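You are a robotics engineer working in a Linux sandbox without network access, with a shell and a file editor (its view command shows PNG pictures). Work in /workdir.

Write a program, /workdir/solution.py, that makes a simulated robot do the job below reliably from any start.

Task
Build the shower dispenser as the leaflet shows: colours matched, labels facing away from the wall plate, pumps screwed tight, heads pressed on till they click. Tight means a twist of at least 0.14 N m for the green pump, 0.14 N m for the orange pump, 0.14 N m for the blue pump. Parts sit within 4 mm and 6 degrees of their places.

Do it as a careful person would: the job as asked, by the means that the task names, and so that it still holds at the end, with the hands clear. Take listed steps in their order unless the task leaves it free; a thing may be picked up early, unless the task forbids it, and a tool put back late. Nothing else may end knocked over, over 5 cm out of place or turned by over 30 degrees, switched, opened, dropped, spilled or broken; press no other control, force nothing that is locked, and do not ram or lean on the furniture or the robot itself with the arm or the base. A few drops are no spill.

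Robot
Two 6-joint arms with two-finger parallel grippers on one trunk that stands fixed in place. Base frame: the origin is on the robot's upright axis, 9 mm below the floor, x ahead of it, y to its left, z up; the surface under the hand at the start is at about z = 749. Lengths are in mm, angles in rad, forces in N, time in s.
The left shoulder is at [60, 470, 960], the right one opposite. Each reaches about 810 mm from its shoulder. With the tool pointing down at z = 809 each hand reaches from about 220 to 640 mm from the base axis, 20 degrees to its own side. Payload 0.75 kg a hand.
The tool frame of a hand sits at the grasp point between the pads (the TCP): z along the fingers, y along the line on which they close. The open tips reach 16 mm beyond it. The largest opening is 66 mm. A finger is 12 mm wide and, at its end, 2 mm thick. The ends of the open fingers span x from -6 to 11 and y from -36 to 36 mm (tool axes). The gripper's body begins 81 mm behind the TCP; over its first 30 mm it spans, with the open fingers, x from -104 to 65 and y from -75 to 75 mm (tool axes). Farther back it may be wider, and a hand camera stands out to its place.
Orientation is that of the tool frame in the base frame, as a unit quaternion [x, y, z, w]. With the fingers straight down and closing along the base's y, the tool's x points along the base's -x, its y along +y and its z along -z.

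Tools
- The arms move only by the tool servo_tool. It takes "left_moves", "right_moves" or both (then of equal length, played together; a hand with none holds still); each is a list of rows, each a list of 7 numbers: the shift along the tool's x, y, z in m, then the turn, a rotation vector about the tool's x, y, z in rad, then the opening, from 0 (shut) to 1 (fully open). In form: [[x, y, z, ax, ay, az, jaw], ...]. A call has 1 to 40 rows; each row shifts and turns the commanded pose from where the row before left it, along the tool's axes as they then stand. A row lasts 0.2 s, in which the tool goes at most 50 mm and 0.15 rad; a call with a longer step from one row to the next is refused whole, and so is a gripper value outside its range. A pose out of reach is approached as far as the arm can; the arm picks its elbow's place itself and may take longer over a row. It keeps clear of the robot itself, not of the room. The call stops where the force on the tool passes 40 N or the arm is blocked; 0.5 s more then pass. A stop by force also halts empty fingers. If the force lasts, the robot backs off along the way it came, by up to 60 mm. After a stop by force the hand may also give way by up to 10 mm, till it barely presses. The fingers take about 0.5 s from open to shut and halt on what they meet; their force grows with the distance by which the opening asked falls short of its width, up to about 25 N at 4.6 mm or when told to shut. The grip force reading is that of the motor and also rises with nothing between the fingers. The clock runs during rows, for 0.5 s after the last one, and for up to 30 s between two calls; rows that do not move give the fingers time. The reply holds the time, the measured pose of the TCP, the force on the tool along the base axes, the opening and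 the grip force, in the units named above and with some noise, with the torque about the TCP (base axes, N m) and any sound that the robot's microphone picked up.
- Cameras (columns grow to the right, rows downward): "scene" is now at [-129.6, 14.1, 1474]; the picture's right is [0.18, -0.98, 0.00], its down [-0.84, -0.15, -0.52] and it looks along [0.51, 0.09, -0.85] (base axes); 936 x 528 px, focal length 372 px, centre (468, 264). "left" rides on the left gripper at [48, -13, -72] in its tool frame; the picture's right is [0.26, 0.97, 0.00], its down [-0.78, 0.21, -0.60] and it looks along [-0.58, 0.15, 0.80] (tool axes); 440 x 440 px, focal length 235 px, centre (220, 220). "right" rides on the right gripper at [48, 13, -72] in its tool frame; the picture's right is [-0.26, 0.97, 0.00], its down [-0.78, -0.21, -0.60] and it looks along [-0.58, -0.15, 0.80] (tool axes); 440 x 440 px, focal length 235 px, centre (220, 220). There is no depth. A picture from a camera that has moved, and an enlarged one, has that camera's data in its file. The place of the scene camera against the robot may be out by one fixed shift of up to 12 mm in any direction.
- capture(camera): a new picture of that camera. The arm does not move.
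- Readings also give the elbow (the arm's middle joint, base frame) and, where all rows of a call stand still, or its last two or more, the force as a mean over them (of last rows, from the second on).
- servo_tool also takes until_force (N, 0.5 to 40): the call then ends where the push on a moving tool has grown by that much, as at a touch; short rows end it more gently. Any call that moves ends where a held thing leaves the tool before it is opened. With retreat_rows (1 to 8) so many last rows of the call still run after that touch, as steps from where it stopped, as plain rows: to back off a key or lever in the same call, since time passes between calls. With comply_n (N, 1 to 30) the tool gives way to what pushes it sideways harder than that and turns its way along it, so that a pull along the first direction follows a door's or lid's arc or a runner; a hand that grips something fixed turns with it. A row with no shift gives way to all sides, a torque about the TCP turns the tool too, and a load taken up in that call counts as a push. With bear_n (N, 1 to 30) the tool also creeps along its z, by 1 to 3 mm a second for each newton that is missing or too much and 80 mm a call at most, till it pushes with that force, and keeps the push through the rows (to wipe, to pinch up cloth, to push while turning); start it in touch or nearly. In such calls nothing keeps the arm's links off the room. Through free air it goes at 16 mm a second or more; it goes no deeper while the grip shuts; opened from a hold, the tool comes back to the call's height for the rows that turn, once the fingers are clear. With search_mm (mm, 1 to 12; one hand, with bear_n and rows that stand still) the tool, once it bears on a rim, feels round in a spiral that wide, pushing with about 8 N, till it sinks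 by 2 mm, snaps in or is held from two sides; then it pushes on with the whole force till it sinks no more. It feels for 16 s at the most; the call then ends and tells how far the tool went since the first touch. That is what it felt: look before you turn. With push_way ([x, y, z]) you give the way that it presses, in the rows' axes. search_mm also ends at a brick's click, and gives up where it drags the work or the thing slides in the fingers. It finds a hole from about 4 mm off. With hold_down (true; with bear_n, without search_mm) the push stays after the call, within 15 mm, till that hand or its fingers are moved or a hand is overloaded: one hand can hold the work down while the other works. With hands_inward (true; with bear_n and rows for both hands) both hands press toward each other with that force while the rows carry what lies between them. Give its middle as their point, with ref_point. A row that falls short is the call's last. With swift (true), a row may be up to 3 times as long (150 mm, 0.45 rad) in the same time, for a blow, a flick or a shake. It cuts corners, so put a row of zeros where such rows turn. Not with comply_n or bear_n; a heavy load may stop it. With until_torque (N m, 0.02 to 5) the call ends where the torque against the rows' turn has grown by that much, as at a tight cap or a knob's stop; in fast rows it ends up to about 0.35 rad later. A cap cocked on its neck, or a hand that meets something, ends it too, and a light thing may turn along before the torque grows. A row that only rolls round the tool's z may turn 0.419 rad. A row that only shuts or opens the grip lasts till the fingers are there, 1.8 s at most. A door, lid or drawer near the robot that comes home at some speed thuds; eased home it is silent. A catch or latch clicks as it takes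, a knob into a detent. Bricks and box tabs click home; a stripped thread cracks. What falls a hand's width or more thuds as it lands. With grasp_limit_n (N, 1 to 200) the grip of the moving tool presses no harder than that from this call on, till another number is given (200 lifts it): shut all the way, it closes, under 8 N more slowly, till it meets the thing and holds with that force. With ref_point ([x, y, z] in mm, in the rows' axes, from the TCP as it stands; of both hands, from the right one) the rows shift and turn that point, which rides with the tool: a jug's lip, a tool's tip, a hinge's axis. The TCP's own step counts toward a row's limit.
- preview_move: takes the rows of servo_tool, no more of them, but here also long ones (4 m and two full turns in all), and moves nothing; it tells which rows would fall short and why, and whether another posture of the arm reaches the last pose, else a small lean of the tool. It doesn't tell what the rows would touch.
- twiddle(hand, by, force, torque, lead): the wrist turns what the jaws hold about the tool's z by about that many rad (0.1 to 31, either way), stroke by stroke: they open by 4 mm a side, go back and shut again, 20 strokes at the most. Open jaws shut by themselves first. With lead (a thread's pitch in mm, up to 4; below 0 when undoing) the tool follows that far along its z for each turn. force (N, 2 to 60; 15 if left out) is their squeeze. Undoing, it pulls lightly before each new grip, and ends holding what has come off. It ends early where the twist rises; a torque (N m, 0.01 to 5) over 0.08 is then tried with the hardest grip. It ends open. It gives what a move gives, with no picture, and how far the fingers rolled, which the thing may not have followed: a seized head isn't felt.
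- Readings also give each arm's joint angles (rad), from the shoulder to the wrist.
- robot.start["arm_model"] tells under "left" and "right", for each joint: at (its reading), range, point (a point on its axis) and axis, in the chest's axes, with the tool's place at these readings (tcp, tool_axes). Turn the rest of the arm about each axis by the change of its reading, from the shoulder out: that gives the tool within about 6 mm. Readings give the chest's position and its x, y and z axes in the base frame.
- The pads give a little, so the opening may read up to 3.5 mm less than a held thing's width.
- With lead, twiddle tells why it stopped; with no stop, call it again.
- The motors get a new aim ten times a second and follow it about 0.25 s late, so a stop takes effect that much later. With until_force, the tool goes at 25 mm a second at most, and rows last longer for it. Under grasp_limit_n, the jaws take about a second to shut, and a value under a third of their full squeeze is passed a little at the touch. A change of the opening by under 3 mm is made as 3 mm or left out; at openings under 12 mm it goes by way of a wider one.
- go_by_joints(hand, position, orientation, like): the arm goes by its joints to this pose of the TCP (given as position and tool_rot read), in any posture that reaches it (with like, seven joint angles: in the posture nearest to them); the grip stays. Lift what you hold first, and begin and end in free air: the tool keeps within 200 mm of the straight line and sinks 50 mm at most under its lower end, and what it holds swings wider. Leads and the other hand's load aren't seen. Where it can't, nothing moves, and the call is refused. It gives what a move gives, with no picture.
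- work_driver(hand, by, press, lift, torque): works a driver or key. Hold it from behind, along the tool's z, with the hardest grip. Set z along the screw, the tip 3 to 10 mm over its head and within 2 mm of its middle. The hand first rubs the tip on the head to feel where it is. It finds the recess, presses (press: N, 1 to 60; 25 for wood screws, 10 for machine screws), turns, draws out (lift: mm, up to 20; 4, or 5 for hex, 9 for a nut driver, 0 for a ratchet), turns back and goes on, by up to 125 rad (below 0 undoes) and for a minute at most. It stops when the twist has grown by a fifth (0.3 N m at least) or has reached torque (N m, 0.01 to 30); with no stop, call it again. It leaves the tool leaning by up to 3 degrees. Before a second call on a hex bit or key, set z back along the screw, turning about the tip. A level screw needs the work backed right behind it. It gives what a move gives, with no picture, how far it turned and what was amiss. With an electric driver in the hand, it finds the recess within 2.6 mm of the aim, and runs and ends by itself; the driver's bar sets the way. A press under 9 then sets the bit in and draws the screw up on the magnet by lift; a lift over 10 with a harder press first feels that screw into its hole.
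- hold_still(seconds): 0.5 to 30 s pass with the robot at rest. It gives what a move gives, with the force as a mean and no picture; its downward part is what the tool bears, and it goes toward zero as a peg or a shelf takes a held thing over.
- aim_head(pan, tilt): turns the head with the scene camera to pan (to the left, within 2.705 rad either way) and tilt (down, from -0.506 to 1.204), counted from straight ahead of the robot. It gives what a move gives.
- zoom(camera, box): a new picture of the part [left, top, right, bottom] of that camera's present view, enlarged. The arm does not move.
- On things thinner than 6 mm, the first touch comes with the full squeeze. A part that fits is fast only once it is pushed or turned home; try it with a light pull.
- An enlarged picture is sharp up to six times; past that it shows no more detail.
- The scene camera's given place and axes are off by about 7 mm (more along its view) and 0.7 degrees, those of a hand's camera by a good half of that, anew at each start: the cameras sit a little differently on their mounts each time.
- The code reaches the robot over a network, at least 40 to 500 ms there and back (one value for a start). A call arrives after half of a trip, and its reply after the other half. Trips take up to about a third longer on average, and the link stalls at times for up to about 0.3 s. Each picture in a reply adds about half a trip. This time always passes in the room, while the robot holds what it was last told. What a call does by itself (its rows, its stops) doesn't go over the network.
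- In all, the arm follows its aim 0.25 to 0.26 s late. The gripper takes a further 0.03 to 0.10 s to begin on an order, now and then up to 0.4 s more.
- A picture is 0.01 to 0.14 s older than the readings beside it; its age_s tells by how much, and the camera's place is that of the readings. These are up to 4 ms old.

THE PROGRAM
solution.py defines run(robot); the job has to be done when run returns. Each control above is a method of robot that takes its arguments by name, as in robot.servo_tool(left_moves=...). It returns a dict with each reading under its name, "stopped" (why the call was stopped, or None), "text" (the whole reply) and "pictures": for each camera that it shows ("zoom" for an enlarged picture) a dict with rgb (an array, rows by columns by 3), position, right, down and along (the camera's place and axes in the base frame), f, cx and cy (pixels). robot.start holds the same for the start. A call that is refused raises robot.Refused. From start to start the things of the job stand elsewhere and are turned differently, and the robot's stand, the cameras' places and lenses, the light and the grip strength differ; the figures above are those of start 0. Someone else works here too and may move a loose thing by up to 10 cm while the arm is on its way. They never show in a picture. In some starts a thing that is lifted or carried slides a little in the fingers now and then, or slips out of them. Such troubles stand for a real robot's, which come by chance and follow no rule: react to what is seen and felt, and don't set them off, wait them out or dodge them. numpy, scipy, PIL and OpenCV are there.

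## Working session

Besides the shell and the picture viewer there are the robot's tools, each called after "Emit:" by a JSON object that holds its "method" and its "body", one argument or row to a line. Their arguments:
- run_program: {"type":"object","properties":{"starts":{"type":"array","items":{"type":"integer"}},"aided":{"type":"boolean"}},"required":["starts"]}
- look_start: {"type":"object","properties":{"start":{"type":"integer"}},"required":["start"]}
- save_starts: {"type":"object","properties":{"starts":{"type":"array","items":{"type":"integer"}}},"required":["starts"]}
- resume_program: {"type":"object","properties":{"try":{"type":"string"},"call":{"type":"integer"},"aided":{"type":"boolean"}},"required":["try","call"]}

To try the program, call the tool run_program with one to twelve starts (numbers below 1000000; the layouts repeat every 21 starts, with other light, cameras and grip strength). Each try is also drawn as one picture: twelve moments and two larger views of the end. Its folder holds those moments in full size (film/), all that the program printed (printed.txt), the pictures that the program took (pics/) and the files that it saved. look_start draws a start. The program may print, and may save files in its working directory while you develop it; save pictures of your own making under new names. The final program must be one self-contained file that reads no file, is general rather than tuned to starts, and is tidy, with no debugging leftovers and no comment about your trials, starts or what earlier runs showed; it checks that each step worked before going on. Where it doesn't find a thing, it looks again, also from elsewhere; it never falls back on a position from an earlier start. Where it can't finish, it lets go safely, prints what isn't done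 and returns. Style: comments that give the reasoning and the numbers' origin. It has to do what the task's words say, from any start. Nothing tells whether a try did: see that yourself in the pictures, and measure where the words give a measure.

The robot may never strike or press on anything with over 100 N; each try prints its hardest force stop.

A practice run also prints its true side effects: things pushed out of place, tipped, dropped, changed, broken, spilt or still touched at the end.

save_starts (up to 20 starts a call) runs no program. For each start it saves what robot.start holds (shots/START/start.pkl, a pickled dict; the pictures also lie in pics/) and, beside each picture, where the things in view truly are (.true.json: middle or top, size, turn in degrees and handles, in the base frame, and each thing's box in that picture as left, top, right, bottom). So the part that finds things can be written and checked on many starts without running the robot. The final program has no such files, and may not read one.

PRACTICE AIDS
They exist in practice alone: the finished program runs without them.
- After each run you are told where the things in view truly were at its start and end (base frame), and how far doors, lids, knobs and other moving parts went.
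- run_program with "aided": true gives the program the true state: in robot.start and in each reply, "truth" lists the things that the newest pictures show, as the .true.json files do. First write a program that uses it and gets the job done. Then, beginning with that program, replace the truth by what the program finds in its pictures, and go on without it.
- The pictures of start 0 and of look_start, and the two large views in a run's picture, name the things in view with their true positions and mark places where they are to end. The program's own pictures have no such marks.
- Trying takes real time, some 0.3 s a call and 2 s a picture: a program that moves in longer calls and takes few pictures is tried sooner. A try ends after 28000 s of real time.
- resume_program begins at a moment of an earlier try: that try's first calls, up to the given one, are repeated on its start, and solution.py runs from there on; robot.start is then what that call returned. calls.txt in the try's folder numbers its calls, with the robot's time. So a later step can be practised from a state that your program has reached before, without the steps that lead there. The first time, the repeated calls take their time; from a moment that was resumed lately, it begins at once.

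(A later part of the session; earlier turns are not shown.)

View /workdir/runs/101_start236/film.png

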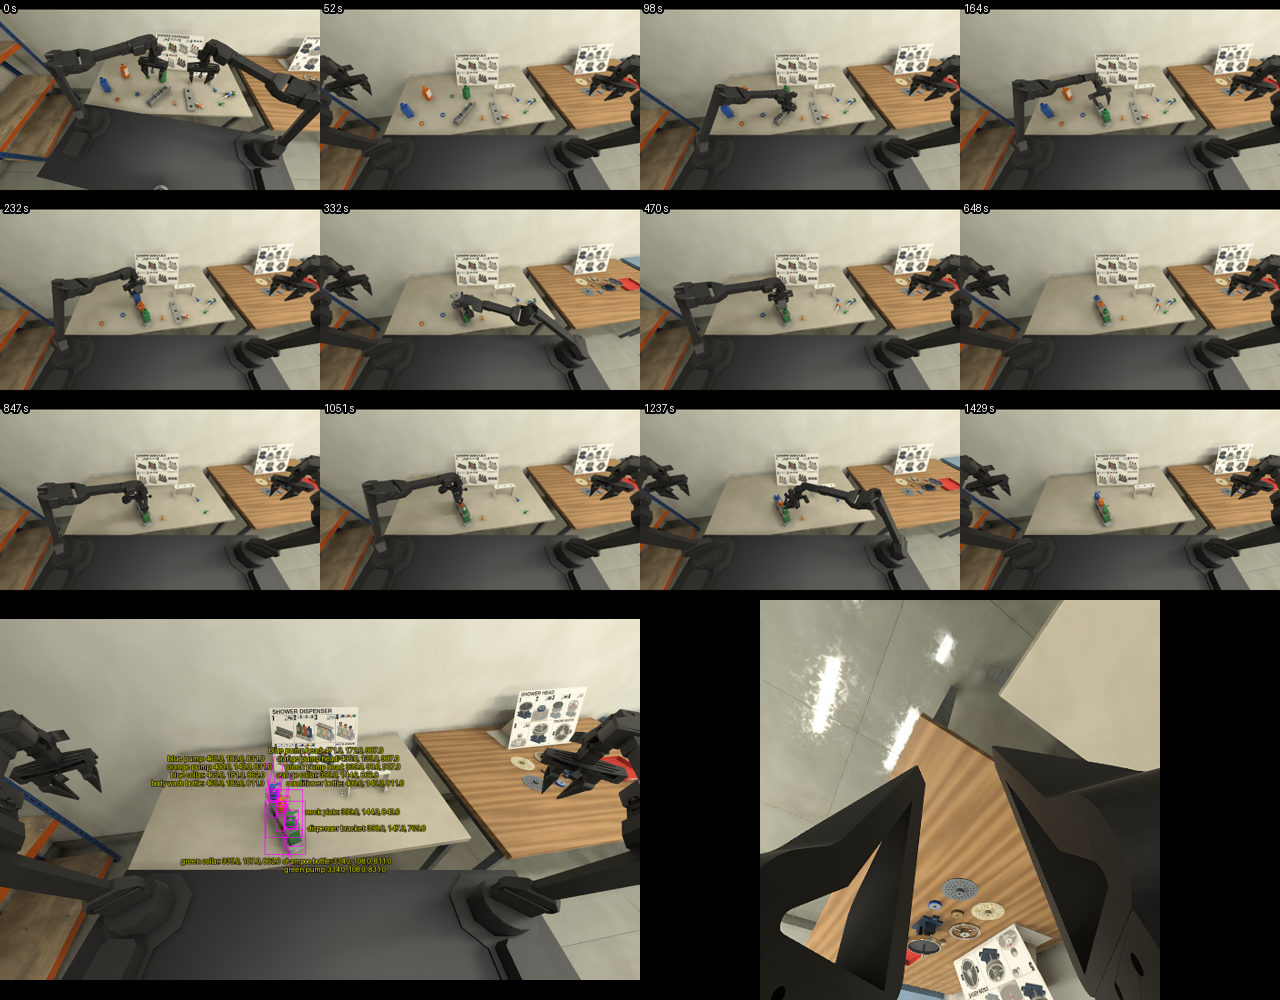

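```bash
cd /workdir && cp solution.py dev/final_v13.py && rm -rf runs/101_*/{pics,film} && sed -n 60,520p solution.py
```

```text
def unit(v):
    return v / np.maximum(np.linalg.norm(v, axis=-1, keepdims=True), 1e-12)


def from_twist(v):
    return pose(cv2.Rodrigues(np.array(v[3:], float))[0], v[:3])


def to_twist(T):
    return np.r_[T[:3, 3], Rotation.from_matrix(T[:3, :3]).as_rotvec()]


def adjoint(T):
    """The matrix that takes a twist in T's own frame to the frame in which T is given."""
    A = np.zeros((6, 6))
    A[:3, :3] = A[3:, 3:] = T[:3, :3]
    A[:3, 3:] = np.cross(T[:3, 3], T[:3, :3].T).T
    return A


def upright_axes(T):
    """The matrix that takes a twist along the outer frame's axes, about T's origin, into T's frame."""
    return adjoint(pose(T[:3, :3].T, (0, 0, 0)))


def spread(T, sigma):
    """Covariance, in T's frame, of independent errors along and about the outer frame's axes."""
    A = upright_axes(T) * sigma
    return A @ A.T


def heading(T):
    """The turn about z that comes nearest to T's rotation."""
    return np.arctan2(T[1, 0] - T[0, 1], T[0, 0] + T[1, 1])


def lean(T):
    """Angle between T's z axis and the outer one."""
    return np.arccos(np.clip(T[2, 2], -1, 1))


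def full_circle(count):
    return np.arange(count) * 2 * np.pi / count


def grid(*axes):
    return np.stack(np.meshgrid(*axes, indexing="ij"), -1).reshape(-1, len(axes))


def level_poses(xs, ys, headings):
    """The poses in the plane z = 0 with every combination of these positions and headings."""
    places = np.array([shift(x, y) for x, y in grid(xs, ys)])
    return (places[:, None] @ np.array([turn("z", a) for a in headings])).reshape(-1, 4, 4)


CUBE = grid((-1, 1), (-1, 1), (-1, 1))
by_cost = operator.itemgetter(0)  # orders tuples that begin with a cost


# ---------------------------------------------------------------------------------------------
# Solid models. All sizes were measured by fitting these models to close-up pictures.
# ---------------------------------------------------------------------------------------------

# Upright metal faces mirror the table and look unlike level ones, so they count as a material.
TABLE, GREEN, ORANGE, BLUE, WHITE, METAL, METAL_SIDE, BLACK = range(8)
COLOURS = {GREEN: "green", ORANGE: "orange", BLUE: "blue"}
STATION = {GREEN: -75.0, ORANGE: 0.0, BLUE: 75.0}  # x of each pocket, as the bracket's tags show
POCKET_Y = -1.55
FLOOR, RIM, LIP, WALL_TOP = 4.0, 32.1, 34.3, 70.0  # heights in the bracket; the lip flares out from the rim
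SHOULDER, MOUTH = 115.0, 145.0                     # heights on a bottle
PLATE_UNDERSIDE, PLATE_TOP = 12.0, 16.0
COLLAR_TOP = 8.8
TUBE_END, CAP_TOP, NUT_TOP, STEM_TOP = -112.0, 19.3, 30.0, 39.0  # from the lower rim of a pump's cap
HEAD_TOP = 18.2
FULL_OPENING = 66.0
TIP_REACH, TIP_SIDE = 16.0, 2.5                    # the middle of the fingertips, along the tool's z and x
FAR = 1e5

# A box is cut by three pairs of planes, and its rounded edges by six slanted pairs more.
SLABS = unit(np.array([[1, 0, 0], [0, 1, 0], [0, 0, 1], [1, 1, 0], [1, -1, 0],
                       [1, 0, 1], [1, 0, -1], [0, 1, 1], [0, 1, -1]], float))


class Shape:
    """Boxes and upright drums, with sample points on the lines that can show as edges.

    A sample is a point, a tangent and a radius. With a radius it stands for the outline of a
    rounded surface, which lies that far beside the point, square to the line of sight.
    """

    def __init__(self, spacing):
        self.spacing, self.solids, self.samples, self.slabs = spacing, [], [], SLABS[:3]

    def _add_samples(self, points, tangents, radius):
        for side in (radius, -radius) if radius else (0,):
            self.samples.append(np.c_[points, tangents, np.full(len(points), side)])

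    def line(self, a, b, radius=0):
        a, b = np.array(a, float), np.array(b, float)
        count = int(np.linalg.norm(b - a) / self.spacing + 0.437)
        points = a + (np.arange(count)[:, None] + 0.5) / max(count, 1) * (b - a)
        self._add_samples(points, np.tile(unit(b - a), (count, 1)), radius)

    def rectangle(self, x0, y0, x1, y1, z):
        corners = [(x0, y0, z), (x1, y0, z), (x1, y1, z), (x0, y1, z)]
        for k in range(4):
            self.line(corners[k - 1], corners[k])

    def circle(self, x, z, size, radius=0):
        a = full_circle(max(12, int(2 * np.pi * size / min(self.spacing, 3.5))))
        self._add_samples(np.c_[x + size * np.cos(a), size * np.sin(a), z + 0 * a],
                          np.c_[-np.sin(a), np.cos(a), 0 * a], radius)

    def box(self, low, high, material, rounding=0, hole=(0, 0), edges=True):
        """A box; hole is the x and the radius of an upright hole through it."""
        middle = (np.array(low) + high) / 2
        half = high - middle - rounding
        reach = abs(SLABS) @ half + rounding
        if rounding:
            self.slabs = SLABS
        else:
            reach[3:] += 1
        self.solids.append((SLABS @ middle - reach, SLABS @ middle + reach, FAR, *hole, material))
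        if edges:
            for k, u, v in itertools.product(range(3), (-1, 1), (-1, 1)):
                self.line(middle + half * np.roll([-1, u, v], k), middle + half * np.roll([1, u, v], k), rounding)
        if hole[1]:
            self.circle(hole[0], high[2], hole[1])

    def drum(self, size, z0, z1, material, bore=0, rounding=0, rims=(True, True)):
        """A cylinder about the z axis; rims tells whether its lower and upper edge are sharp."""
        high = np.r_[size + 0.1, size + 0.1, z1, [FAR] * 6]
        low = np.r_[-high[:2], z0, -high[3:]]
        self.solids.append((low, high, size, 0, bore, material))
        self.line((0, 0, z0 + rounding), (0, 0, z1 - rounding), size)
        for z, inward in itertools.compress(((z0, 1), (z1, -1)), rims):
            self.circle(0, z + inward * rounding, size - rounding, rounding)
            if bore:
                self.circle(0, z, bore)

    def finish(self):
        low, high, self.size, self.hole_x, self.hole_size, self.material = map(np.array, zip(*self.solids))
        self.low, self.high = low[:, :len(self.slabs)], high[:, :len(self.slabs)]
        samples = np.vstack(self.samples)
        self.points, self.tangents, self.radii = samples[:, :3], samples[:, 3:6], samples[:, 6]
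        self.corners = grid(*zip(low[:, :3].min(0), high[:, :3].max(0)))
        self.middle = self.corners.mean(0)
        self.reach = np.linalg.norm(self.corners[0] - self.middle)
        cloud = np.vstack([self._skin(*solid) for solid in zip(low[:, :3], high[:, :3], self.size)])
        self.skin = cloud[np.unique(np.round(cloud / 3), axis=0, return_index=True)[1]]
        return self

    @staticmethod
    def _skin(low, high, size):
        """Points at most 16 mm apart on one solid, for testing a carried part against obstacles."""
        axes = [np.linspace(a, b, int((b - a) / 16) + 2) for a, b in zip(low, high)]
        if size < FAR:
            a, z = grid(full_circle(8), axes[2]).T
            return np.c_[size * np.cos(a), size * np.sin(a), z]
        points = grid(*axes)
        return points[((points == low) | (points == high)).any(1)]

    def cast(self, origin, rays):
        """Distance, material and face number of what each ray meets first (distance FAR: nothing)."""
        slope = (rays @ self.slabs.T).T[:, None, :]
        slope = 1 / np.where(abs(slope) < 1e-9, 1e-9, slope)
        a = (self.low - self.slabs @ origin).T[:, :, None] * slope
        b = (self.high - self.slabs @ origin).T[:, :, None] * slope
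        near = np.minimum(a, b)
        face, enter, leave = near.argmax(0), near.max(0), np.maximum(a, b).min(0)
        flat = rays[:, 0] ** 2 + rays[:, 1] ** 2 + 1e-12

        def through_cylinder(x, size):
            half = (origin[0] - x)[:, None] * rays[:, 0] + origin[1] * rays[:, 1]
            root = half ** 2 - flat * ((origin[0] - x) ** 2 + origin[1] ** 2 - size ** 2)[:, None]
            root = np.sign(root) * np.sqrt(abs(root))
            return (-half - root) / flat, (-half + root) / flat

        if self.size.min() < FAR:
            first, last = through_cylinder(0 * self.size, self.size)
            face[first > enter] = len(SLABS)
            enter, leave = np.maximum(enter, first), np.minimum(leave, last)
        if self.hole_size.any():
            first, last = through_cylinder(self.hole_x, self.hole_size)
            in_hole = (first < enter) & (enter < last)
            face[in_hole] = len(SLABS) + 1
            enter = np.where(in_hole, last, enter)
        enter[(enter >= leave) | (enter < 0)] = FAR
        solid, ray = enter.argmin(0), np.arange(len(rays))
        material, face = self.material[solid], face[solid, ray]
        return enter[solid, ray], np.where((material == METAL) & (face != 2), METAL_SIDE, material), face

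    def distance(self, points):
        """Distance of each point from the shape, below zero inside; holes count as filled."""
        out = np.maximum(self.low[:, None, :3] - points, points - self.high[:, None, :3])
        drums = self.size < FAR
        out[drums, :, 0] = np.hypot(points[:, 0], points[:, 1]) - self.size[drums, None]
        out[drums, :, 1] = -FAR
        return (np.linalg.norm(np.maximum(out, 0), axis=2) + np.minimum(out.max(2), 0)).min(0)


def bracket_shape():
    """The wall plate is on the +y side, so labels and spouts face -y in every part's own frame."""
    s = Shape(6)
    s.box((-118, -32, 0), (118, 28.7, FLOOR), METAL, edges=False)
    s.box((-118, 28.7, 0), (118, 32, WALL_TOP), METAL, edges=False)
    s.line((-118, -32, FLOOR), (118, -32, FLOOR))
    s.rectangle(-118, 28.7, 118, 32, WALL_TOP)
    for x in (-118, 118):
        s.line((x, -32, FLOOR), (x, 28.7, FLOOR))
        s.line((x, 28.7, FLOOR), (x, 28.7, WALL_TOP))
    for colour, x in STATION.items():
        for half_x, half_y, wall, z0, z1 in ((30.7, 27.5, 0.5, RIM, LIP), (30.05, 27.25, 2.9, FLOOR, RIM)):
            x0, x1, y0, y1 = x - half_x, x + half_x, POCKET_Y - half_y, POCKET_Y + half_y
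            for a, b in (((x0, y0), (x1, y0 + wall)), ((x0, y1 - wall), (x1, y1)),
                         ((x0, y0), (x0 + wall, y1)), ((x1 - wall, y0), (x1, y1))):
                s.box((*a, z0), (*b, z1), METAL, edges=False)
            inset = wall if z1 == RIM else 0
            s.rectangle(x0 + inset, y0 + inset, x1 - inset, y1 - inset, z1)
        s.box((x - 20, y0 - 0.1, 10.5), (x + 20, y0, 22), colour)
    return s.finish()


def bottle_shape(colour):
    s = Shape(5)
    s.box((-26, -23, 0), (26, 23, SHOULDER), colour, rounding=4)
    s.drum(12, SHOULDER, MOUTH, colour, bore=8.1, rims=(False, True))
    s.box((-22.2, -23.1, 39), (22.2, -23, 106), WHITE)
    return s.finish()


def plate_shape():
    s = Shape(6)
    for (x0, x1), x in zip(((-108, -37), (-37, 37), (37, 108)), STATION.values()):
        s.box((x0, -27, PLATE_UNDERSIDE), (x1, 27, PLATE_TOP), METAL, hole=(x, 13.45), edges=False)
    for y in (-27, 24.5):
        s.box((-108, y, 0), (108, y + 2.5, PLATE_UNDERSIDE), METAL, edges=False)
    s.rectangle(-108, -27, 108, 27, PLATE_TOP)
    return s.finish()


def collar_shape(colour):
    s = Shape(3)
    s.drum(19, 0, COLLAR_TOP, colour, bore=12.6)
    return s.finish()


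def pump_shape(colour):
    s = Shape(3)
    s.drum(17.2, 0, CAP_TOP, colour, rounding=1)
    s.drum(7, CAP_TOP, NUT_TOP, WHITE)
    s.drum(3.95, NUT_TOP, STEM_TOP, WHITE, rounding=0.7, rims=(False, True))
    s.drum(6.85, -18, 0, WHITE, rims=(False, False))
    s.drum(2.2, TUBE_END, -31, WHITE, rounding=1, rims=(False, False))
    return s.finish()


def head_shape(colour):
    s = Shape(2.5)
    s.drum(10.9, 0, HEAD_TOP, colour, rounding=1.5)
    s.box((-3.9, -33.9, 11.8), (3.9, -9, 17.7), colour, rounding=1.5)
    return s.finish()


def rack_shape():
    s = Shape(7)
    for (x0, x1), x in zip(((-90, -30), (-30, 30), (30, 90)), (-60, 0, 60)):
        s.box((x0, -23, 121), (x1, 23, 127), WHITE, hole=(x, 8.7), edges=False)
    for x, foot in ((-90, -112), (84, 90)):
        s.box((x, -23, 0), (x + 6, 23, 121), WHITE, edges=False)
        s.box((foot, -12, 0), (foot + 22, 12, 6), WHITE, edges=False)
    s.rectangle(-90, -23, 90, 23, 127)
    return s.finish()


def deck_shape():
    """The robot's own slab, in the base frame, with the feet of its two arms."""
    s = Shape(50)
    s.box((-300, -602, 765), (172, 602, 835), BLACK)
    for y, (half, top) in itertools.product((-470, 470), ((102, 843), (60, 1000))):
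        s.box((60 - half, y - half, 835), (60 + half, y + half, top), BLACK)
    return s.finish()


def block_shape(low, high, material):
    s = Shape(12)
    s.box(low, high, material)
    return s.finish()


@functools.lru_cache
def hand_balls(opening):
    """Balls (x, y, z, radius in the tool's frame) that cover the hand, with a margin that grows from the tips."""
    balls = [(x, y, -103, 31) for x in (-12, 12) for y in (-54, -18, 18, 54)]
    balls += [(54, -14, -80, 21), (54, 14, -80, 21), (-80, 0, -120, 39), (0, 0, -150, 40), (0, 0, -195, 42)]
    # A finger is a wedge, 12 x 2 at its tip and 62 x 24 at 64 mm behind it.
    for back, across, side in itertools.product((1, 5, 10, 16, 23, 31, 40, 51, 64), np.linspace(-1, 1, 4), (-1, 1)):
        radius = 0.85 + 0.2 * back
        balls.append((TIP_SIDE + across * (5 + 0.25 * back), side * (opening / 2 + radius), TIP_REACH - back, radius))
    return np.array(balls, float)


# ---------------------------------------------------------------------------------------------
# Fitting a shape to a picture. Poses here are in the camera's frame: x right, y down, z along.
# ---------------------------------------------------------------------------------------------

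BRIGHT, GREY = 0, 4  # picture signals besides the three colours, which keep their own numbers
# How much bluer than the beige table each colourless material looks (log of blue over yellow).
# Shadows and glints hardly change this, which makes it the best sign of metal and white parts.
GREYNESS = np.array([0, 0, 0, 0, 0.07, 0.14, 0.03, 0])
EDGE_SLOPE = np.array([0.04, 0.035, 0.05, 0.05, 0.009])  # change per pixel that counts as half an edge
DICE = np.random.default_rng(0)


def meets_balls(rays, balls):
    along = np.maximum(rays @ balls[:, :3].T, 0)
    return ((balls[:, :3] ** 2).sum(1) - along ** 2 < balls[:, 3] ** 2).any(-1)


class Picture:
    """A picture in units of the table's colour, which takes out exposure and colour cast.

    fingers are balls, in the camera's frame, round what shows of the hand that carries the camera.
    """

    def __init__(self, balanced, focal, centre, fingers=None):
        self.focal, self.centre = focal, np.array(centre) - 0.5
        self.size = np.array(balanced.shape[1::-1])
        r, g, b = cv2.split(cv2.GaussianBlur(balanced, (0, 0), 0.8) + np.float32(0.04))
        level = (r + g + b) / 3
        grey = np.clip(cv2.GaussianBlur(np.log(2 * b / (r + g)), (0, 0), 0.6), -0.1, 0.3)
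        # Each colour's signal is about zero on that plastic, lit or shaded, and lower on everything else.
        self.signals = [np.log(level), 0.66 * g - (r + b) / 2, 0.42 * r - (g + b) / 2, 0.48 * b - (r + g) / 2, grey]
        self.label = np.full(level.shape, TABLE, np.uint8)
        self.label[grey > 0.04] = WHITE
        self.label[grey > 0.10] = METAL
        robot = (level < 0.33) | (grey > 0.05) if fingers is None else self._cover(fingers)
        self.label[robot & (level < 0.58)] = BLACK
        self.label[(g > 1.15 * r + 0.03) & (g > 1.04 * b + 0.01)] = GREEN
        self.label[(r > 1.2 * g + 0.04) & (g > 1.05 * b)] = ORANGE
        self.label[(b > 1.45 * r + 0.05) & (b > 1.2 * g + 0.02)] = BLUE
        self._responses = {}

    def _cover(self, balls):
        coarse = self.size // 4
        met = meets_balls(self.rays(grid(np.arange(coarse[1]), np.arange(coarse[0]))[:, ::-1] * 4 + 1.5), balls)
        return cv2.resize(met.reshape(coarse[::-1]).astype(np.uint8), self.size.tolist()) > 0

    def pixels(self, points):
        return points[..., :2] / np.maximum(points[..., 2:], 1) * self.focal + self.centre

    def rays(self, pixels):
        return unit(np.c_[(pixels - self.centre) / self.focal, np.ones(len(pixels))])

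    def label_at(self, pixels):
        """What each pixel shows; beyond the picture's rim it counts as hidden, like the robot's black."""
        whole = np.rint(pixels).astype(int)
        inside = np.clip(whole, 0, self.size - 1)
        return np.where((whole == inside).all(-1), self.label[inside[..., 1], inside[..., 0]], BLACK)

    def response(self, signal, octant):
        """How clearly (0 to 255) a signal steps up in one of eight directions, at every pixel."""
        if signal not in self._responses:
            gx, gy = (cv2.Sobel(self.signals[signal], cv2.CV_32F, k, 1 - k, scale=1 / 8) for k in (1, 0))
            scale = 255 / (gx * gx + gy * gy + np.float32(EDGE_SLOPE[signal] ** 2))
            near = np.ones((5, 5), np.uint8)
            if signal in COLOURS:
                own = (self.label == signal).astype(np.uint8)
                scale *= cv2.morphologyEx(own, cv2.MORPH_GRADIENT, near)
            else:
                scale *= cv2.erode((self.label != BLACK).astype(np.uint8), near)
            along = [gx * float(np.cos(a)) + gy * float(np.sin(a)) for a in full_circle(8)]
            self._responses[signal] = [
                (np.maximum(along[k] ** 2 - along[k - 2] ** 2 / 2, 0) * scale
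                 * ((along[k] > 0) | (signal == BRIGHT))).astype(np.uint8) for k in range(8)]
        return self._responses[signal][octant]


def cast_scene(items, rays):
    """Distance, material, face and item number that each ray meets among (shape, pose) items."""
    depth = np.full(len(rays), FAR)
    material, face, owner = np.full(len(rays), TABLE), np.full(len(rays), -1), np.full(len(rays), -1)
    for number, (shape, T) in enumerate(items):
        middle = carry(T, shape.middle)
        near = np.flatnonzero(middle @ middle - (rays @ middle) ** 2 < shape.reach ** 2)
        if len(near):
            d, m, f = shape.cast(inverse(T)[:3, 3], rays[near] @ T[:3, :3])
            first = d < depth[near]
            hit = near[first]
            depth[hit], material[hit], face[hit], owner[hit] = d[first], m[first], f[first], number
    return depth, material, face, owner


def grazed(T, rays, face):
    """Which rays meet a box's flat face nearly edge on, where it mirrors its surroundings and loses its colour."""
    return (face < 3) & (abs((rays * T.T[face % 3, :3]).sum(-1)) < 0.2)


class Outline:
    """The edge samples of a shape that should show, with the step in the picture that each expects."""

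    def __init__(self, picture, shape, T, others=()):
        self.picture = picture
        points, tangents = carry(T, shape.points), shape.tangents @ T[:3, :3].T
        graze = np.clip(1 - (shape.radii / np.linalg.norm(points, axis=1)) ** 2, 0.01, 1)[:, None]
        points = points * graze + unit(np.cross(tangents, points)) * shape.radii[:, None] * np.sqrt(graze)
        pixels = picture.pixels(points)
        framed = (points[:, 2] > 20) & ((pixels > 3) & (pixels < picture.size - 4)).all(1)
        points, tangents, radii = points[framed], tangents[framed], shape.radii[framed]
        normals = unit(np.cross(tangents, points))

        # Rays to a sample and just to either side of it tell whether it is in view and parts two surfaces.
        # Two more, farther aside, tell whether the colours there are wide enough to be made out.
        pixel = points[:, 2:] / picture.focal
        gap = np.maximum(0.6, 0.8 * pixel)
        rays = unit(np.vstack([points + aside * normals for aside in (-gap, gap, 0, -2.6 * pixel, 2.6 * pixel)]))
        depth, material, face, owner = (a.reshape(5, -1) for a in cast_scene([(shape, T), *others], rays))
        colours = np.where(material <= BLUE, material, TABLE)
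        slack = 6 * gap[:, 0] + abs(radii) / 2
        in_front, own = depth < np.linalg.norm(points, axis=1) - slack, owner[:2] == 0
        in_view = own.any(0) & ~in_front[2] & (own | ~in_front[:2]).all(0)
        in_view &= (material != BLACK).all(0) | colours.any(0) | (pixel[:, 0] < 0.6)
        in_view &= (colours[:2] == colours[3:]).all(0) | (pixel[:, 0] < 0.25)
        fold = (abs(depth[0] - depth[1]) > slack) | (owner[0] != owner[1]) | ((face[0] != face[1]) & (radii == 0))
        # The folds of sheet metal lie too close together to be told apart at less than a pixel a mm.
        keep = in_view & ((material[0] != material[1]) | (fold & ((material[0] <= WHITE) | (gap[:, 0] < 0.8))))

        points, material, own = points[keep], material[:2, keep], own[:, keep]
        self.pixels, self.normals = picture.pixels(points), unit(normals[keep, :2])
        self.scale = picture.focal / points[:, 2]  # pixels per mm
        self.outward, self.colours = 1.0 * own[0] - own[1], colours[:2, keep]
        a, b = material
        cases = [(a == b) | (material >= WHITE).all(0), self.colours[1] > 0, self.colours[0] > 0]
        self.signal = np.select(cases, [BRIGHT, b, a], GREY)
        self.sign = np.select(cases, [1, 1, -1], np.sign(GREYNESS[b] - GREYNESS[a]))
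        mirroring, white = own & grazed(T, unit(points), face[:2, keep]), own & (material == WHITE)
        self.any_colour = mirroring | (white & own.all(0))  # white takes on the colour next to it
        doubtful = [(a == b) | (material >= METAL).all(0) | mirroring.any(0), (material == METAL_SIDE).any(0),
                    ~self.colours.any(0)]
        length = np.linalg.norm(np.cross(tangents[keep], unit(points)), axis=1)  # less than 1 if foreshortened
        self.trust = np.select(doubtful, [0.3, 0.4, 0.7], 1) * np.minimum(1.3 * length, 1)
        # How far each sample moves in the picture (u and v) with a twist of the shape.
        rows = np.concatenate([np.tile(np.eye(2), (len(points), 1, 1)), -(points[:, :2] / points[:, 2:])[..., None]], 2)
        rows = rows @ T[:3, :3] * self.scale[:, None, None]
        self.motion = np.concatenate([rows, np.cross(carry(inverse(T), points)[:, None], rows)], 2)

    def __len__(self):
        return len(self.pixels)

    def steps(self, reach):
        """Offsets along each sample's normal at which a fitting step lies, and how well it fits (0 to 1)."""
        offsets = np.arange(-reach - 3, reach + 4)
        line = self.pixels[:, None] + offsets[:, None] * self.normals[:, None]
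        profile = np.zeros(line.shape[:2])
        for signal, aside in itertools.product(np.unique(self.signal), (-1.5, 0, 1.5)):
            own = self.signal == signal
            at = (line[own] + aside * (self.normals[own, None, ::-1] * (1, -1))).astype(np.float32)
            profile[own] += cv2.remap(self.picture.signals[signal], at, None, cv2.INTER_LINEAR) / 3
        slope = (profile[:, 3:-1] - profile[:, 1:-3]) / 2 * self.sign[:, None]
        slope = np.where((self.signal == BRIGHT)[:, None], abs(slope), slope)
        before, here, after = slope[:, :-2], slope[:, 1:-1], slope[:, 2:]
```

```bash
cd /workdir && sed -n 520,1010p solution.py
```

```text
        before, here, after = slope[:, :-2], slope[:, 1:-1], slope[:, 2:]
        peak = (here >= before) & (here > after) & (here > 0)
        fine = np.where(peak, (after - before) / (2 * np.maximum(2 * here - before - after, 1e-9)), 0)
        label = self.picture.label_at(line)
        label = np.where((label == WHITE) | (label == METAL), TABLE, label)
        sides = (([label[:, :-6], label[:, 6:]] == self.colours[..., None]) | self.any_colour[..., None]).all(0)
        # A step in colour is the smaller the deeper the shade.
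        shade = np.exp(self.picture.signals[BRIGHT][tuple(self.pixels.astype(int).T[::-1])])
        half = EDGE_SLOPE[self.signal] * np.where(np.isin(self.signal, list(COLOURS)), np.clip(shade, 0.3, 1), 1)
        return offsets[3:-3] + fine, peak * sides * here ** 2 / (here ** 2 + half[:, None] ** 2)

    def uncovered(self):
        """Which samples have no black of the robot beside them."""
        beside = self.pixels + np.array([-3, 3])[:, None, None] * self.normals
        return (self.picture.label_at(beside) != BLACK).all(0)


class EdgeField:
    """Edge responses in a window of a picture, widened by a tolerance, for scoring many guesses at once."""

    def __init__(self, picture, low, high, tolerance):
        self.picture, self.tolerance, self.maps = picture, max(1, int(round(tolerance))), {}
        self.low = np.clip(low, 0, picture.size - 3).astype(int)
        self.high = np.clip(high, self.low + 3, picture.size).astype(int)

    def _map(self, signal, octant):
        if (signal, octant) not in self.maps:
            window = self.picture.response(signal, octant)[self.low[1]:self.high[1], self.low[0]:self.high[0]]
            width = 2 * self.tolerance + 1
            wide = cv2.blur(cv2.dilate(window, np.ones((width, width), np.uint8)), (width, width))
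            self.maps[signal, octant] = np.pad(wide, 1)
        return self.maps[signal, octant]

    def score(self, outline, displacements):
        """Summed response for each guess; displacements is guesses x (samples or 1) x 2, in pixels."""
        way = outline.normals * outline.sign[:, None]
        keys = outline.signal * 8 + np.rint(np.arctan2(way[:, 1], way[:, 0]) * 4 / np.pi).astype(int) % 8
        at = np.clip((displacements + (outline.pixels - self.low + 1.5)).astype(np.int32), 0, self.high - self.low + 1)
        total = np.zeros(len(at))
        for key in np.unique(keys):
            own = keys == key
            total += self._map(*divmod(key, 8))[at[:, own, 1], at[:, own, 0]] @ outline.trust[own]
        return total / 255


class Fit:
    """The pose near a guess, within its covariance, at which a shape's outline meets the picture's edges.

    quality (0 to 1) is the share of the outline that was met, less any wrong colour inside it, and
    seen is the length of outline that could be judged. info and pull are the evidence in information
    form, for the twist from the guess.
    """

    def __init__(self, picture, shape, guess, covariance, others):
        self.picture, self.shape, self.guess, self.others = picture, shape, guess, others
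        self.covariance = covariance + np.diag([1e-3] * 3 + [1e-7] * 3)
        self.twist, self.quality, self.seen = np.zeros(6), 0.0, 0.0
        if self._search() and self._refine():
            self.quality *= self._colour_agreement() ** 2

    @property
    def pose(self):
        return self.guess @ from_twist(self.twist)

    @property
    def surprise(self):
        """The squared distance from the guess, in standard deviations."""
        return self.twist @ np.linalg.solve(self.covariance, self.twist)

    def evidence(self, covariance):
        """Twice the log likelihood of what was seen, had the guess had this covariance."""
        gain = np.eye(6) + covariance @ self.info
        return self.pull @ np.linalg.solve(gain, covariance @ self.pull) - np.linalg.slogdet(gain)[1]

    def _outline(self):
        outline = Outline(self.picture, self.shape, self.pose, self.others)
        return outline if len(outline) >= 10 else None

    def _search(self):
        """Draws guesses from an ever narrower cloud until the edges are within a pixel or two."""
        root, inverse_covariance = np.linalg.cholesky(self.covariance) * 1.3, np.linalg.inv(self.covariance)
        while outline := self._outline():
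            blur = np.sqrt(((outline.motion @ root) ** 2).sum(2).mean())
            if blur < max(1.5, 0.4 * outline.scale.mean()):
                return True
            changes = np.vstack([np.zeros(6), DICE.normal(size=(700, 6)) @ root.T])
            field = EdgeField(self.picture, outline.pixels.min(0) - 4 * blur, outline.pixels.max(0) + 4 * blur,
                              min(0.35 * blur, 5 * outline.scale.mean()))
            score = field.score(outline, np.tensordot(changes, outline.motion, (1, 2))) / outline.trust.sum()
            twists = self.twist + changes
            self.twist = twists[np.argmax(score - 0.002 * (twists @ inverse_covariance * twists).sum(1))]
            root = root * 0.45
        return False

    def _refine(self):
        """Least squares on the nearest fitting steps, with a narrowing tolerance against false ones."""
        prior = np.linalg.inv(self.covariance)
        for widths in ((5, 4, 3), (2.5, 2, 1.5), (1.3, 1.2, 1.2)):
            outline = self._outline()
            if not outline:
                return False
            noise = np.hypot(0.45, 0.15 * outline.scale)  # half a pixel, and the models' own 0.15 mm
            offsets, strength = outline.steps(int(2 * widths[0] * noise.mean()) + 1)
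            rows = (outline.normals[..., None] * outline.motion).sum(1) / noise[:, None]
            offsets, change = offsets / noise[:, None], np.zeros(6)
            swell = outline.outward[:, None] * (np.isin(outline.signal, list(COLOURS))[:, None] == (True, False))
            for width in widths:
                match = strength * np.exp(-((offsets - (rows @ change)[:, None]) / width) ** 2 / 2)
                target = (match * offsets).sum(1) / (match.sum(1) + 1e-9)
                weight = outline.trust * match.sum(1) / (match.sum(1) + 0.1)
                # Neighbouring samples err together, so a whole outline counts as 25 measurements at most. Blur
                # may swell or shrink its coloured and its grey stretches by half the noise, whatever the pose.
                share = weight / (1 + weight.sum() / 25)
                weighted, swelling = rows.T * share, swell.T * share
                weighted -= weighted @ swell @ np.linalg.solve(swelling @ swell + 4 * np.eye(2), swelling)
                self.info = weighted @ rows
                self.pull = weighted @ target + self.info @ self.twist
                change = np.linalg.solve(self.info + prior, self.pull) - self.twist
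            self.twist = self.twist + change
        judged = outline.uncovered() | (weight > 0.5 * outline.trust)
        self.seen = outline.trust[judged].sum() * min(self.shape.spacing, 4)
        self.quality = weight[judged].sum() / (outline.trust[judged].sum() + 1)
        return True

    def _colour_agreement(self):
        """Share of the shape's area that shows the colour it should; this tells which way a label faces."""
        corners = np.clip(self.picture.pixels(carry(self.pose, self.shape.corners)), 0, self.picture.size - 1)
        pixels = grid(*np.linspace(corners.min(0), corners.max(0), 28).T)
        rays = self.picture.rays(pixels)
        _, material, face, owner = cast_scene([(self.shape, self.pose), *self.others], rays)
        label = self.picture.label_at(pixels + grid((-1, 1), (-1, 1))[:, None])
        judged = (owner == 0) & (label != BLACK).all(0) & (material != METAL_SIDE) & ~grazed(self.pose, rays, face)
        agree = np.where(material <= BLUE, label == material, ~np.isin(label, list(COLOURS))).any(0)
        return (agree[judged].sum() + 2) / (judged.sum() + 3)


# ---------------------------------------------------------------------------------------------
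# Arm kinematics. Link lengths and joint ranges are those of robot.start["arm_model"], whose third
# joint is a dummy; the six others are waist, shoulder, elbow, forearm roll, wrist pitch and roll.
# ---------------------------------------------------------------------------------------------

UPPER_ARM, UPPER_ARM_KINK, FOREARM, HAND = 305.85, 0.19596, 300.0, 199.8
# The ranges keep a margin (the shoulder's is its sag), and keep elbow and wrist bent, away from singular postures.
JOINT_LOW = np.array([-1.9, -1.1, 0.42, -2.8, 0.25, -2.92])
JOINT_HIGH = np.array([1.6, 1.225, 2.9, 2.8, 2.12, 2.92])


def chain(side, q):
    """Points and axes of the six joints, and the tool's pose, by the nominal model (side: right 1, left -1)."""
    waist = shift(60, -470 * side, 960) @ turn("z", side * q[0])
    elbow = waist @ turn("y", q[1] + UPPER_ARM_KINK) @ shift(z=UPPER_ARM) @ turn("y", q[2] - UPPER_ARM_KINK)
    wrist = elbow @ shift(z=FOREARM) @ turn("z", side * q[3])
    tool = wrist @ turn("y", q[4]) @ turn("z", side * q[5]) @ shift(z=HAND)
    points = np.array([T[:3, 3] for T in (waist, waist, elbow, wrist, wrist, wrist)])
    axes = np.array([side * waist[:3, 2], waist[:3, 1], waist[:3, 1],
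                     side * wrist[:3, 2], wrist[:3, 1], side * tool[:3, 2]])
    return points, axes, tool


def joints_for(side, tools):
    """Joint angles for tool poses (one or an array) by the nominal model; out of reach, the arm points at them."""
    wrist = tools[..., :3, 3] - HAND * tools[..., :3, 2] - (60, -470 * side, 960)
    span = np.minimum(np.linalg.norm(wrist, axis=-1), UPPER_ARM + FOREARM - 2)
    waist = np.arctan2(wrist[..., 1], wrist[..., 0])
    lift = np.arccos(np.clip((UPPER_ARM ** 2 + span ** 2 - FOREARM ** 2) / (2 * UPPER_ARM * span), -1, 1))
    bend = np.arccos(np.clip((span ** 2 - UPPER_ARM ** 2 - FOREARM ** 2) / (2 * UPPER_ARM * FOREARM), -1, 1))
    shoulder = np.arccos(unit(wrist)[..., 2]) - lift
    cw, sw, cp, sp = (f(a)[..., None] for a in (waist, shoulder + bend) for f in (np.cos, np.sin))
    outward = cw * tools[..., 0, :3] + sw * tools[..., 1, :3]
    x = cp * outward - sp * tools[..., 2, :3]
    y = cw * tools[..., 1, :3] - sw * tools[..., 0, :3]
    z = sp * outward + cp * tools[..., 2, :3]
    return np.stack([side * waist, shoulder - UPPER_ARM_KINK, bend + UPPER_ARM_KINK,
                     side * np.arctan2(y[..., 2], x[..., 2]), np.arccos(np.clip(z[..., 2], -1, 1)),
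                     side * np.arctan2(z[..., 1], -z[..., 0])], -1)


def within_range(q):
    return ((q > JOINT_LOW) & (q < JOINT_HIGH)).all(-1)


def limited(q):
    """The nearest angles that the joints can take, using up the ranges' margins."""
    return np.clip(q, JOINT_LOW - 0.08, JOINT_HIGH + 0.02)


def weight_torques(side, q):
    """Torque (N m) of the arm's own weight on each joint, taking 0.8 kg for each of its three links."""
    points, axes, tool = chain(side, q)
    middles = ((points[1] + points[2]) / 2, (points[2] + points[3]) / 2, carry(tool, (-10, 0, -110)))
    torques = np.zeros(6)
    for middle, joints in zip(middles, (2, 3, 6)):
        arm = (middle - points) / 1000
        torques[:joints] += 7.8 * (arm[:, 0] * axes[:, 1] - arm[:, 1] * axes[:, 0])[:joints]
    return torques


# ---------------------------------------------------------------------------------------------
# The map: one Kalman filter over the parts' poses and the errors of arms and cameras.
# Its frame is the base frame, levelled with the table.
# ---------------------------------------------------------------------------------------------

FREE = 1e3  # a standard deviation that leaves a direction open


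class Filter:
    """Holds the joint covariance; each node keeps its own mean and owns a slice of the state."""

    SIZE = 162  # two arms of 24 numbers, and 6 each for three cameras, the table and 15 things

    def __init__(self):
        self.nodes, self.used, self.covariance = [], 0, np.zeros((self.SIZE, self.SIZE))

    def add(self, node, sigma):
        node.slot = slice(self.used, self.used + len(sigma))
        node.rows = np.eye(self.SIZE)[node.slot]
        self.covariance[node.slot, node.slot] = np.diag(np.square(sigma))
        self.used += len(sigma)
        self.nodes.append(node)

    def doubt(self, rows):
        return rows @ self.covariance @ rows.T

    def update(self, rows, info, pull):
        """Takes in evidence, in information form, on the six quantities rows @ state."""
        gain = self.covariance @ rows.T @ np.linalg.inv(np.eye(6) + info @ self.doubt(rows))
        self.covariance -= gain @ info @ rows @ self.covariance
        self.covariance = (self.covariance + self.covariance.T) / 2
        for node in self.nodes:
            node.nudge(gain[node.slot] @ pull)

    def redefine(self, slot, rows):
        """From now on the state's slot stands for rows @ state."""
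        change = np.eye(self.SIZE)
        change[slot] = rows
        self.covariance = change @ self.covariance @ change.T

    def loosen(self, part, sigma, frame=None):
        """The part, with all that rides on it, may have moved by sigma along and about a frame's axes."""
        rows = part.rows.T @ part.stirred(part.pivot if frame is None else frame, sigma)
        self.covariance += rows @ rows.T

    def reset(self, part, holder, local, sigma):
        """Forgets where the part was, and puts it at this pose on a holder, or, with none, in the map."""
        part.local, part.holder = local, holder
        self.redefine(part.slot, 0 * part.rows)
        self.covariance[part.slot, part.slot] = np.diag(part.shows * sigma) ** 2

    def reframe(self, node, change):
        """What was seen of the node holds, but its own frame is taken to be turned or shifted by this much."""
        self.redefine(node.slot, adjoint(inverse(change)) @ node.rows)
        node.local = node.local @ change

    def hand_over(self, node, holder):
        """From now on the node rides with this holder, or, with none, stays where it is."""
        T, rows = relative(node, holder) if holder else node.locate()
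        self.redefine(node.slot, rows)
        node.local, node.holder = T, holder

    def pin(self, node, reference, wanted, sigma):
        """The node is at this pose in the reference's frame, within sigma along and about that frame's axes."""
        T, rows = relative(node, reference)
        axes = upright_axes(T) / sigma
        self.update(rows, axes @ axes.T, axes @ axes.T @ to_twist(inverse(T) @ wanted))


def relative(node, reference):
    """Pose of a node in another's frame, and the rows that give its error twist from the state."""
    (T, rows), (base, base_rows) = node.locate(), reference.locate()
    T = inverse(base) @ T
    return T, rows - adjoint(inverse(T)) @ base_rows


class Body:
    """A node with a pose of its own: in the map, or on its holder, which is a hand or the part that it sits on."""

    def __init__(self, kalman, local, sigma):
        self.local, self.holder = local, None
        kalman.add(self, sigma)

    def nudge(self, twist):
        self.local = self.local @ from_twist(twist)

    def locate(self):
        if self.holder is None:
            return self.local, self.rows
        T, rows = self.holder.locate()
        return T @ self.local, self.rows + adjoint(inverse(self.local)) @ rows

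    @property
    def pose(self):
        return self.holder.pose @ self.local if self.holder else self.local


class ArmModel:
    """Where an arm's tool truly is, given the joint angles that are read.

    The errors are an offset and a give under load for each joint, and a twist of the whole arm. Against
    measured poses these leave about 0.4 mm and 0.1 degrees; that rest, the play, is drawn anew as the arm moves.
    """

    OFFSET, GIVE, BASE, PLAY = (slice(k, k + 6) for k in range(0, 24, 6))
    PLAY_SIGMA = np.array([0.4] * 3 + [0.002] * 3)

    def __init__(self, kalman, side, q):
        self.kalman, self.side, self.q, self.errors = kalman, side, q, np.zeros(24)
        self.shoulder = shift(60, -470 * side, 960)
        self._located = None
        kalman.add(self, np.r_[0.015, 0.02, 0.02, 0.03, 0.03, 0.04, 0, 0.002, 0.004, 0.012, 0.012, 0,
                               [7] * 3, [0.004] * 3, self.PLAY_SIGMA])

    def nudge(self, change):
        self.errors, self._located = self.errors + change, None

    def _base(self):
        return self.shoulder @ from_twist(self.errors[self.BASE]) @ inverse(self.shoulder)

    def _bend(self, q):
        return self.errors[self.OFFSET] + self.errors[self.GIVE] * weight_torques(self.side, q)

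    def true_chain(self, q):
        """True joint points and tool pose at the read angles q."""
        points, _, tool = chain(self.side, q + self._bend(q))
        return carry(self._base(), points), self._base() @ tool @ from_twist(self.errors[self.PLAY])

    def locate(self):
        if self._located is None:
            points, axes, tool = chain(self.side, self.q + self._bend(self.q))
            screws = adjoint(inverse(tool)) @ np.c_[np.cross(points, axes), axes].T
            rows = np.c_[screws, screws * weight_torques(self.side, self.q),
                         adjoint(inverse(tool) @ self.shoulder), np.eye(6)]
            self._located = self.true_chain(self.q)[1], rows @ self.rows
        return self._located

    @property
    def pose(self):
        return self.locate()[0]

    def solve(self, tools):
        """The angles to be read with the tool truly at these poses; for an array, the give is taken as it is now."""
        q = joints_for(self.side, inverse(self._base()) @ tools @ inverse(from_twist(self.errors[self.PLAY])))
        return q - self._bend(q - self._bend(q) if q.ndim == 1 else self.q)

    def moved_to(self, q):
        kept = np.exp(-np.linalg.norm(q - self.q) / 0.5 - 0.03)
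        slot = slice(self.slot.stop - 6, self.slot.stop)
        self.kalman.redefine(slot, kept * self.rows[self.PLAY])
        self.kalman.covariance[slot, slot] += np.diag(self.PLAY_SIGMA ** 2) * (1 - kept ** 2)
        self.errors[self.PLAY] *= kept
        self.q, self._located = q, None


# ---------------------------------------------------------------------------------------------
# The things on the table
# ---------------------------------------------------------------------------------------------

# Standard deviations of a thing's pose about a way of resting, along and about the table's axes.
FLAT = np.array([FREE, FREE, 0.1, 0.001, 0.001, FREE])
PROPPED = np.array([FREE, FREE, 10, 0.2, 0.2, FREE])


def resting(shape, rotation):
    """The shape so turned, with its lowest point on the table."""
    return shift(z=-carry(rotation, shape.skin)[:, 2].min()) @ rotation


class Part(Body):
    """rests lists the ways the part can lie on the table, the usual one first."""

    def __init__(self, kalman, kind, material, shape, rests=(np.eye(4),), anchor=None):
        super().__init__(kalman, np.eye(4), np.zeros(6))
        self.kind, self.material, self.shape = kind, material, shape
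        self.name = f"{COLOURS[material]} {kind}" if material in COLOURS else kind
        self.rests = [resting(shape, rotation) for rotation in rests]
        self.anchor = shape.middle if anchor is None else np.array(anchor)  # the middle of its coloured patch
        self.round = kind in ("collar", "pump")
        self.long = shape.reach > 50  # enough to swing round in the fingers by its own weight
        self.shows = np.r_[np.ones(5), 0 if self.round else 1]
        self.known, self.movable = False, kind != "rack"  # the rack is bolted down

    def without_spin(self, covariance):
        """No picture shows a round part's turn about its axis, so that turn is kept as it is."""
        return covariance * np.outer(self.shows, self.shows)

    def stirred(self, frame, sigma):
        """A root of the covariance that comes of moving it by sigma along and about a frame's axes."""
        return self.shows[:, None] * adjoint(inverse(self.pose) @ frame) * sigma

    @property
    def in_hand(self):
        return isinstance(self.holder, ArmModel)

    @property
    def footing(self):
        """The lowest part of the stack that it sits on."""
        return self.holder.footing if isinstance(self.holder, Part) else self

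    @property
    def pivot(self):
        """The frame about which it moves unseen: the hand that holds it, or the map's axes on its own axis."""
        if self.in_hand:
            return self.holder.pose @ shift(TIP_SIDE, 0, 10)
        return shift(*carry(self.pose, self.anchor * (0, 0, 1)))

    @property
    def item(self):
        return self.shape, self.pose

    def surroundings(self, margin):
        """The corners, in the map, of a box round the part."""
        return carry(self.pose, self.shape.corners + margin * CUBE)


def make_parts(kalman):
    """All things, large before small: what is found early explains the patches that it covers."""
    on_side = [turn("y", np.pi / 2) @ turn("z", a) for a in full_circle(4)]
    parts = [Part(kalman, "bottle", c, bottle_shape(c), [np.eye(4), *on_side]) for c in COLOURS]
    parts += [Part(kalman, "rack", WHITE, rack_shape(), anchor=(0, 0, 120)),
              Part(kalman, "bracket", METAL, bracket_shape()),
              Part(kalman, "plate", METAL, plate_shape())]
    # A pump lies on its cap and the end of its tube, which slopes it by 0.13 rad.
    parts += [Part(kalman, "pump", c, pump_shape(c), [turn("y", np.pi / 2 - 0.13)], (0, 0, 10)) for c in COLOURS]
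    parts += [Part(kalman, "collar", c, collar_shape(c), [np.eye(4), on_side[0]]) for c in COLOURS]
    # A head that has fallen over lies on its side, rolled by 0.2 rad onto its spout, or on its top.
    fallen = [turn("y", side * np.pi / 2) @ turn("z", side * 0.2) for side in (-1, 1)] + [turn("y", np.pi)]
    parts += [Part(kalman, "head", c, head_shape(c), [np.eye(4), *fallen]) for c in COLOURS]
    return {(part.kind, part.material): part for part in parts}


# ---------------------------------------------------------------------------------------------
# Looking
# ---------------------------------------------------------------------------------------------

GOOD_FIT, FAIR_FIT = 0.55, 0.42  # the quality that a part needs when found anew, and right where it is expected
UNSPOILT = 0.8  # the share of a held part's outline that glints and the fingers' reflections leave
DECK = deck_shape()
TABLE_EDGE = 230.0  # where the table comes into the scene camera's view, beyond the deck
# The leaflet, an A3 sheet that leans back, with a margin. As black, its drawings are never taken for parts.
LEAFLET, LEAFLET_LEAN = block_shape((-10, -225, 0), (150, 225, 315), BLACK), 0.42
# How far a thing may have moved since it was last seen: untouched, touched, shoved, and in the fingers.
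STILL = np.array([0.15, 0.15, 0.03, 3e-4, 3e-4, 0.001])
TOUCHED = np.array([2.5, 2.5, 0.1, 0.002, 0.002, 0.05])
MOVED = np.array([10, 10, 0.3, 0.005, 0.005, 0.2])
GRIPPED = np.array([1.5, 0.3, 1.5, 0.004, 0.05, 0.015])
SLIPPED = np.array([5, 1.5, 7, 0.02, 0.25, 0.1])


def camera_pose(data):
    u, _, v = np.linalg.svd(np.c_[data["right"], data["down"], data["along"]])
    return pose(u @ v, data["position"])


class Camera(Body):
    def __init__(self, kalman, name, data, local, sigma, holder=None):
        super().__init__(kalman, local, sigma)
        self.name, self.holder = name, holder
        self.focal, self.centre = data["f"], np.array([data["cx"], data["cy"]])
        self.size = np.array(data["rgb"].shape[1::-1])
        self.tint = None  # the table's colour as this camera shows it, at unit brightness
        self.opening = FULL_OPENING

    def pixels(self, points):
        points = carry(inverse(self.pose), points)
        return points[..., :2] / np.maximum(points[..., 2:], 10) * self.focal + self.centre

    def fingers(self, opening):
        """Balls in a hand camera's frame that cover what it sees of its own hand."""
        balls = hand_balls(opening)
        balls = np.c_[carry(inverse(self.local), balls[:, :3]), balls[:, 3] + 2]
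        return balls[np.linalg.norm(balls[:, :3], axis=1) > 1.3 * balls[:, 3]]

    def framed(self, points):
        """Which points, given in a hand camera's frame, are in its picture and not behind the open fingers."""
        inside = abs(points[:, :2]).max(1) * self.focal < points[:, 2] * self.size[0] / 2.1
        return inside & ~meets_balls(unit(points), self.fingers(FULL_OPENING))


class Sight:
    """Takes pictures and keeps the map in step with them."""

    def __init__(self, robot, kalman):
        self.robot, self.kalman = robot, kalman
        self.table = Body(kalman, shift(z=741), [0, 0, 10, 0, 0, 0])
        self.parts = make_parts(kalman)
        self.scene = self.table_rim = None
        self.front = np.eye(4)  # the base frame of a robot that would stand square in front of the table
        self.leaflet = None  # its pose in the scene camera's frame, with which the map corrects it

    def fixtures(self):
        return [(DECK, np.eye(4))] + ([] if self.leaflet is None else [(LEAFLET, self.scene.pose @ self.leaflet)])
```

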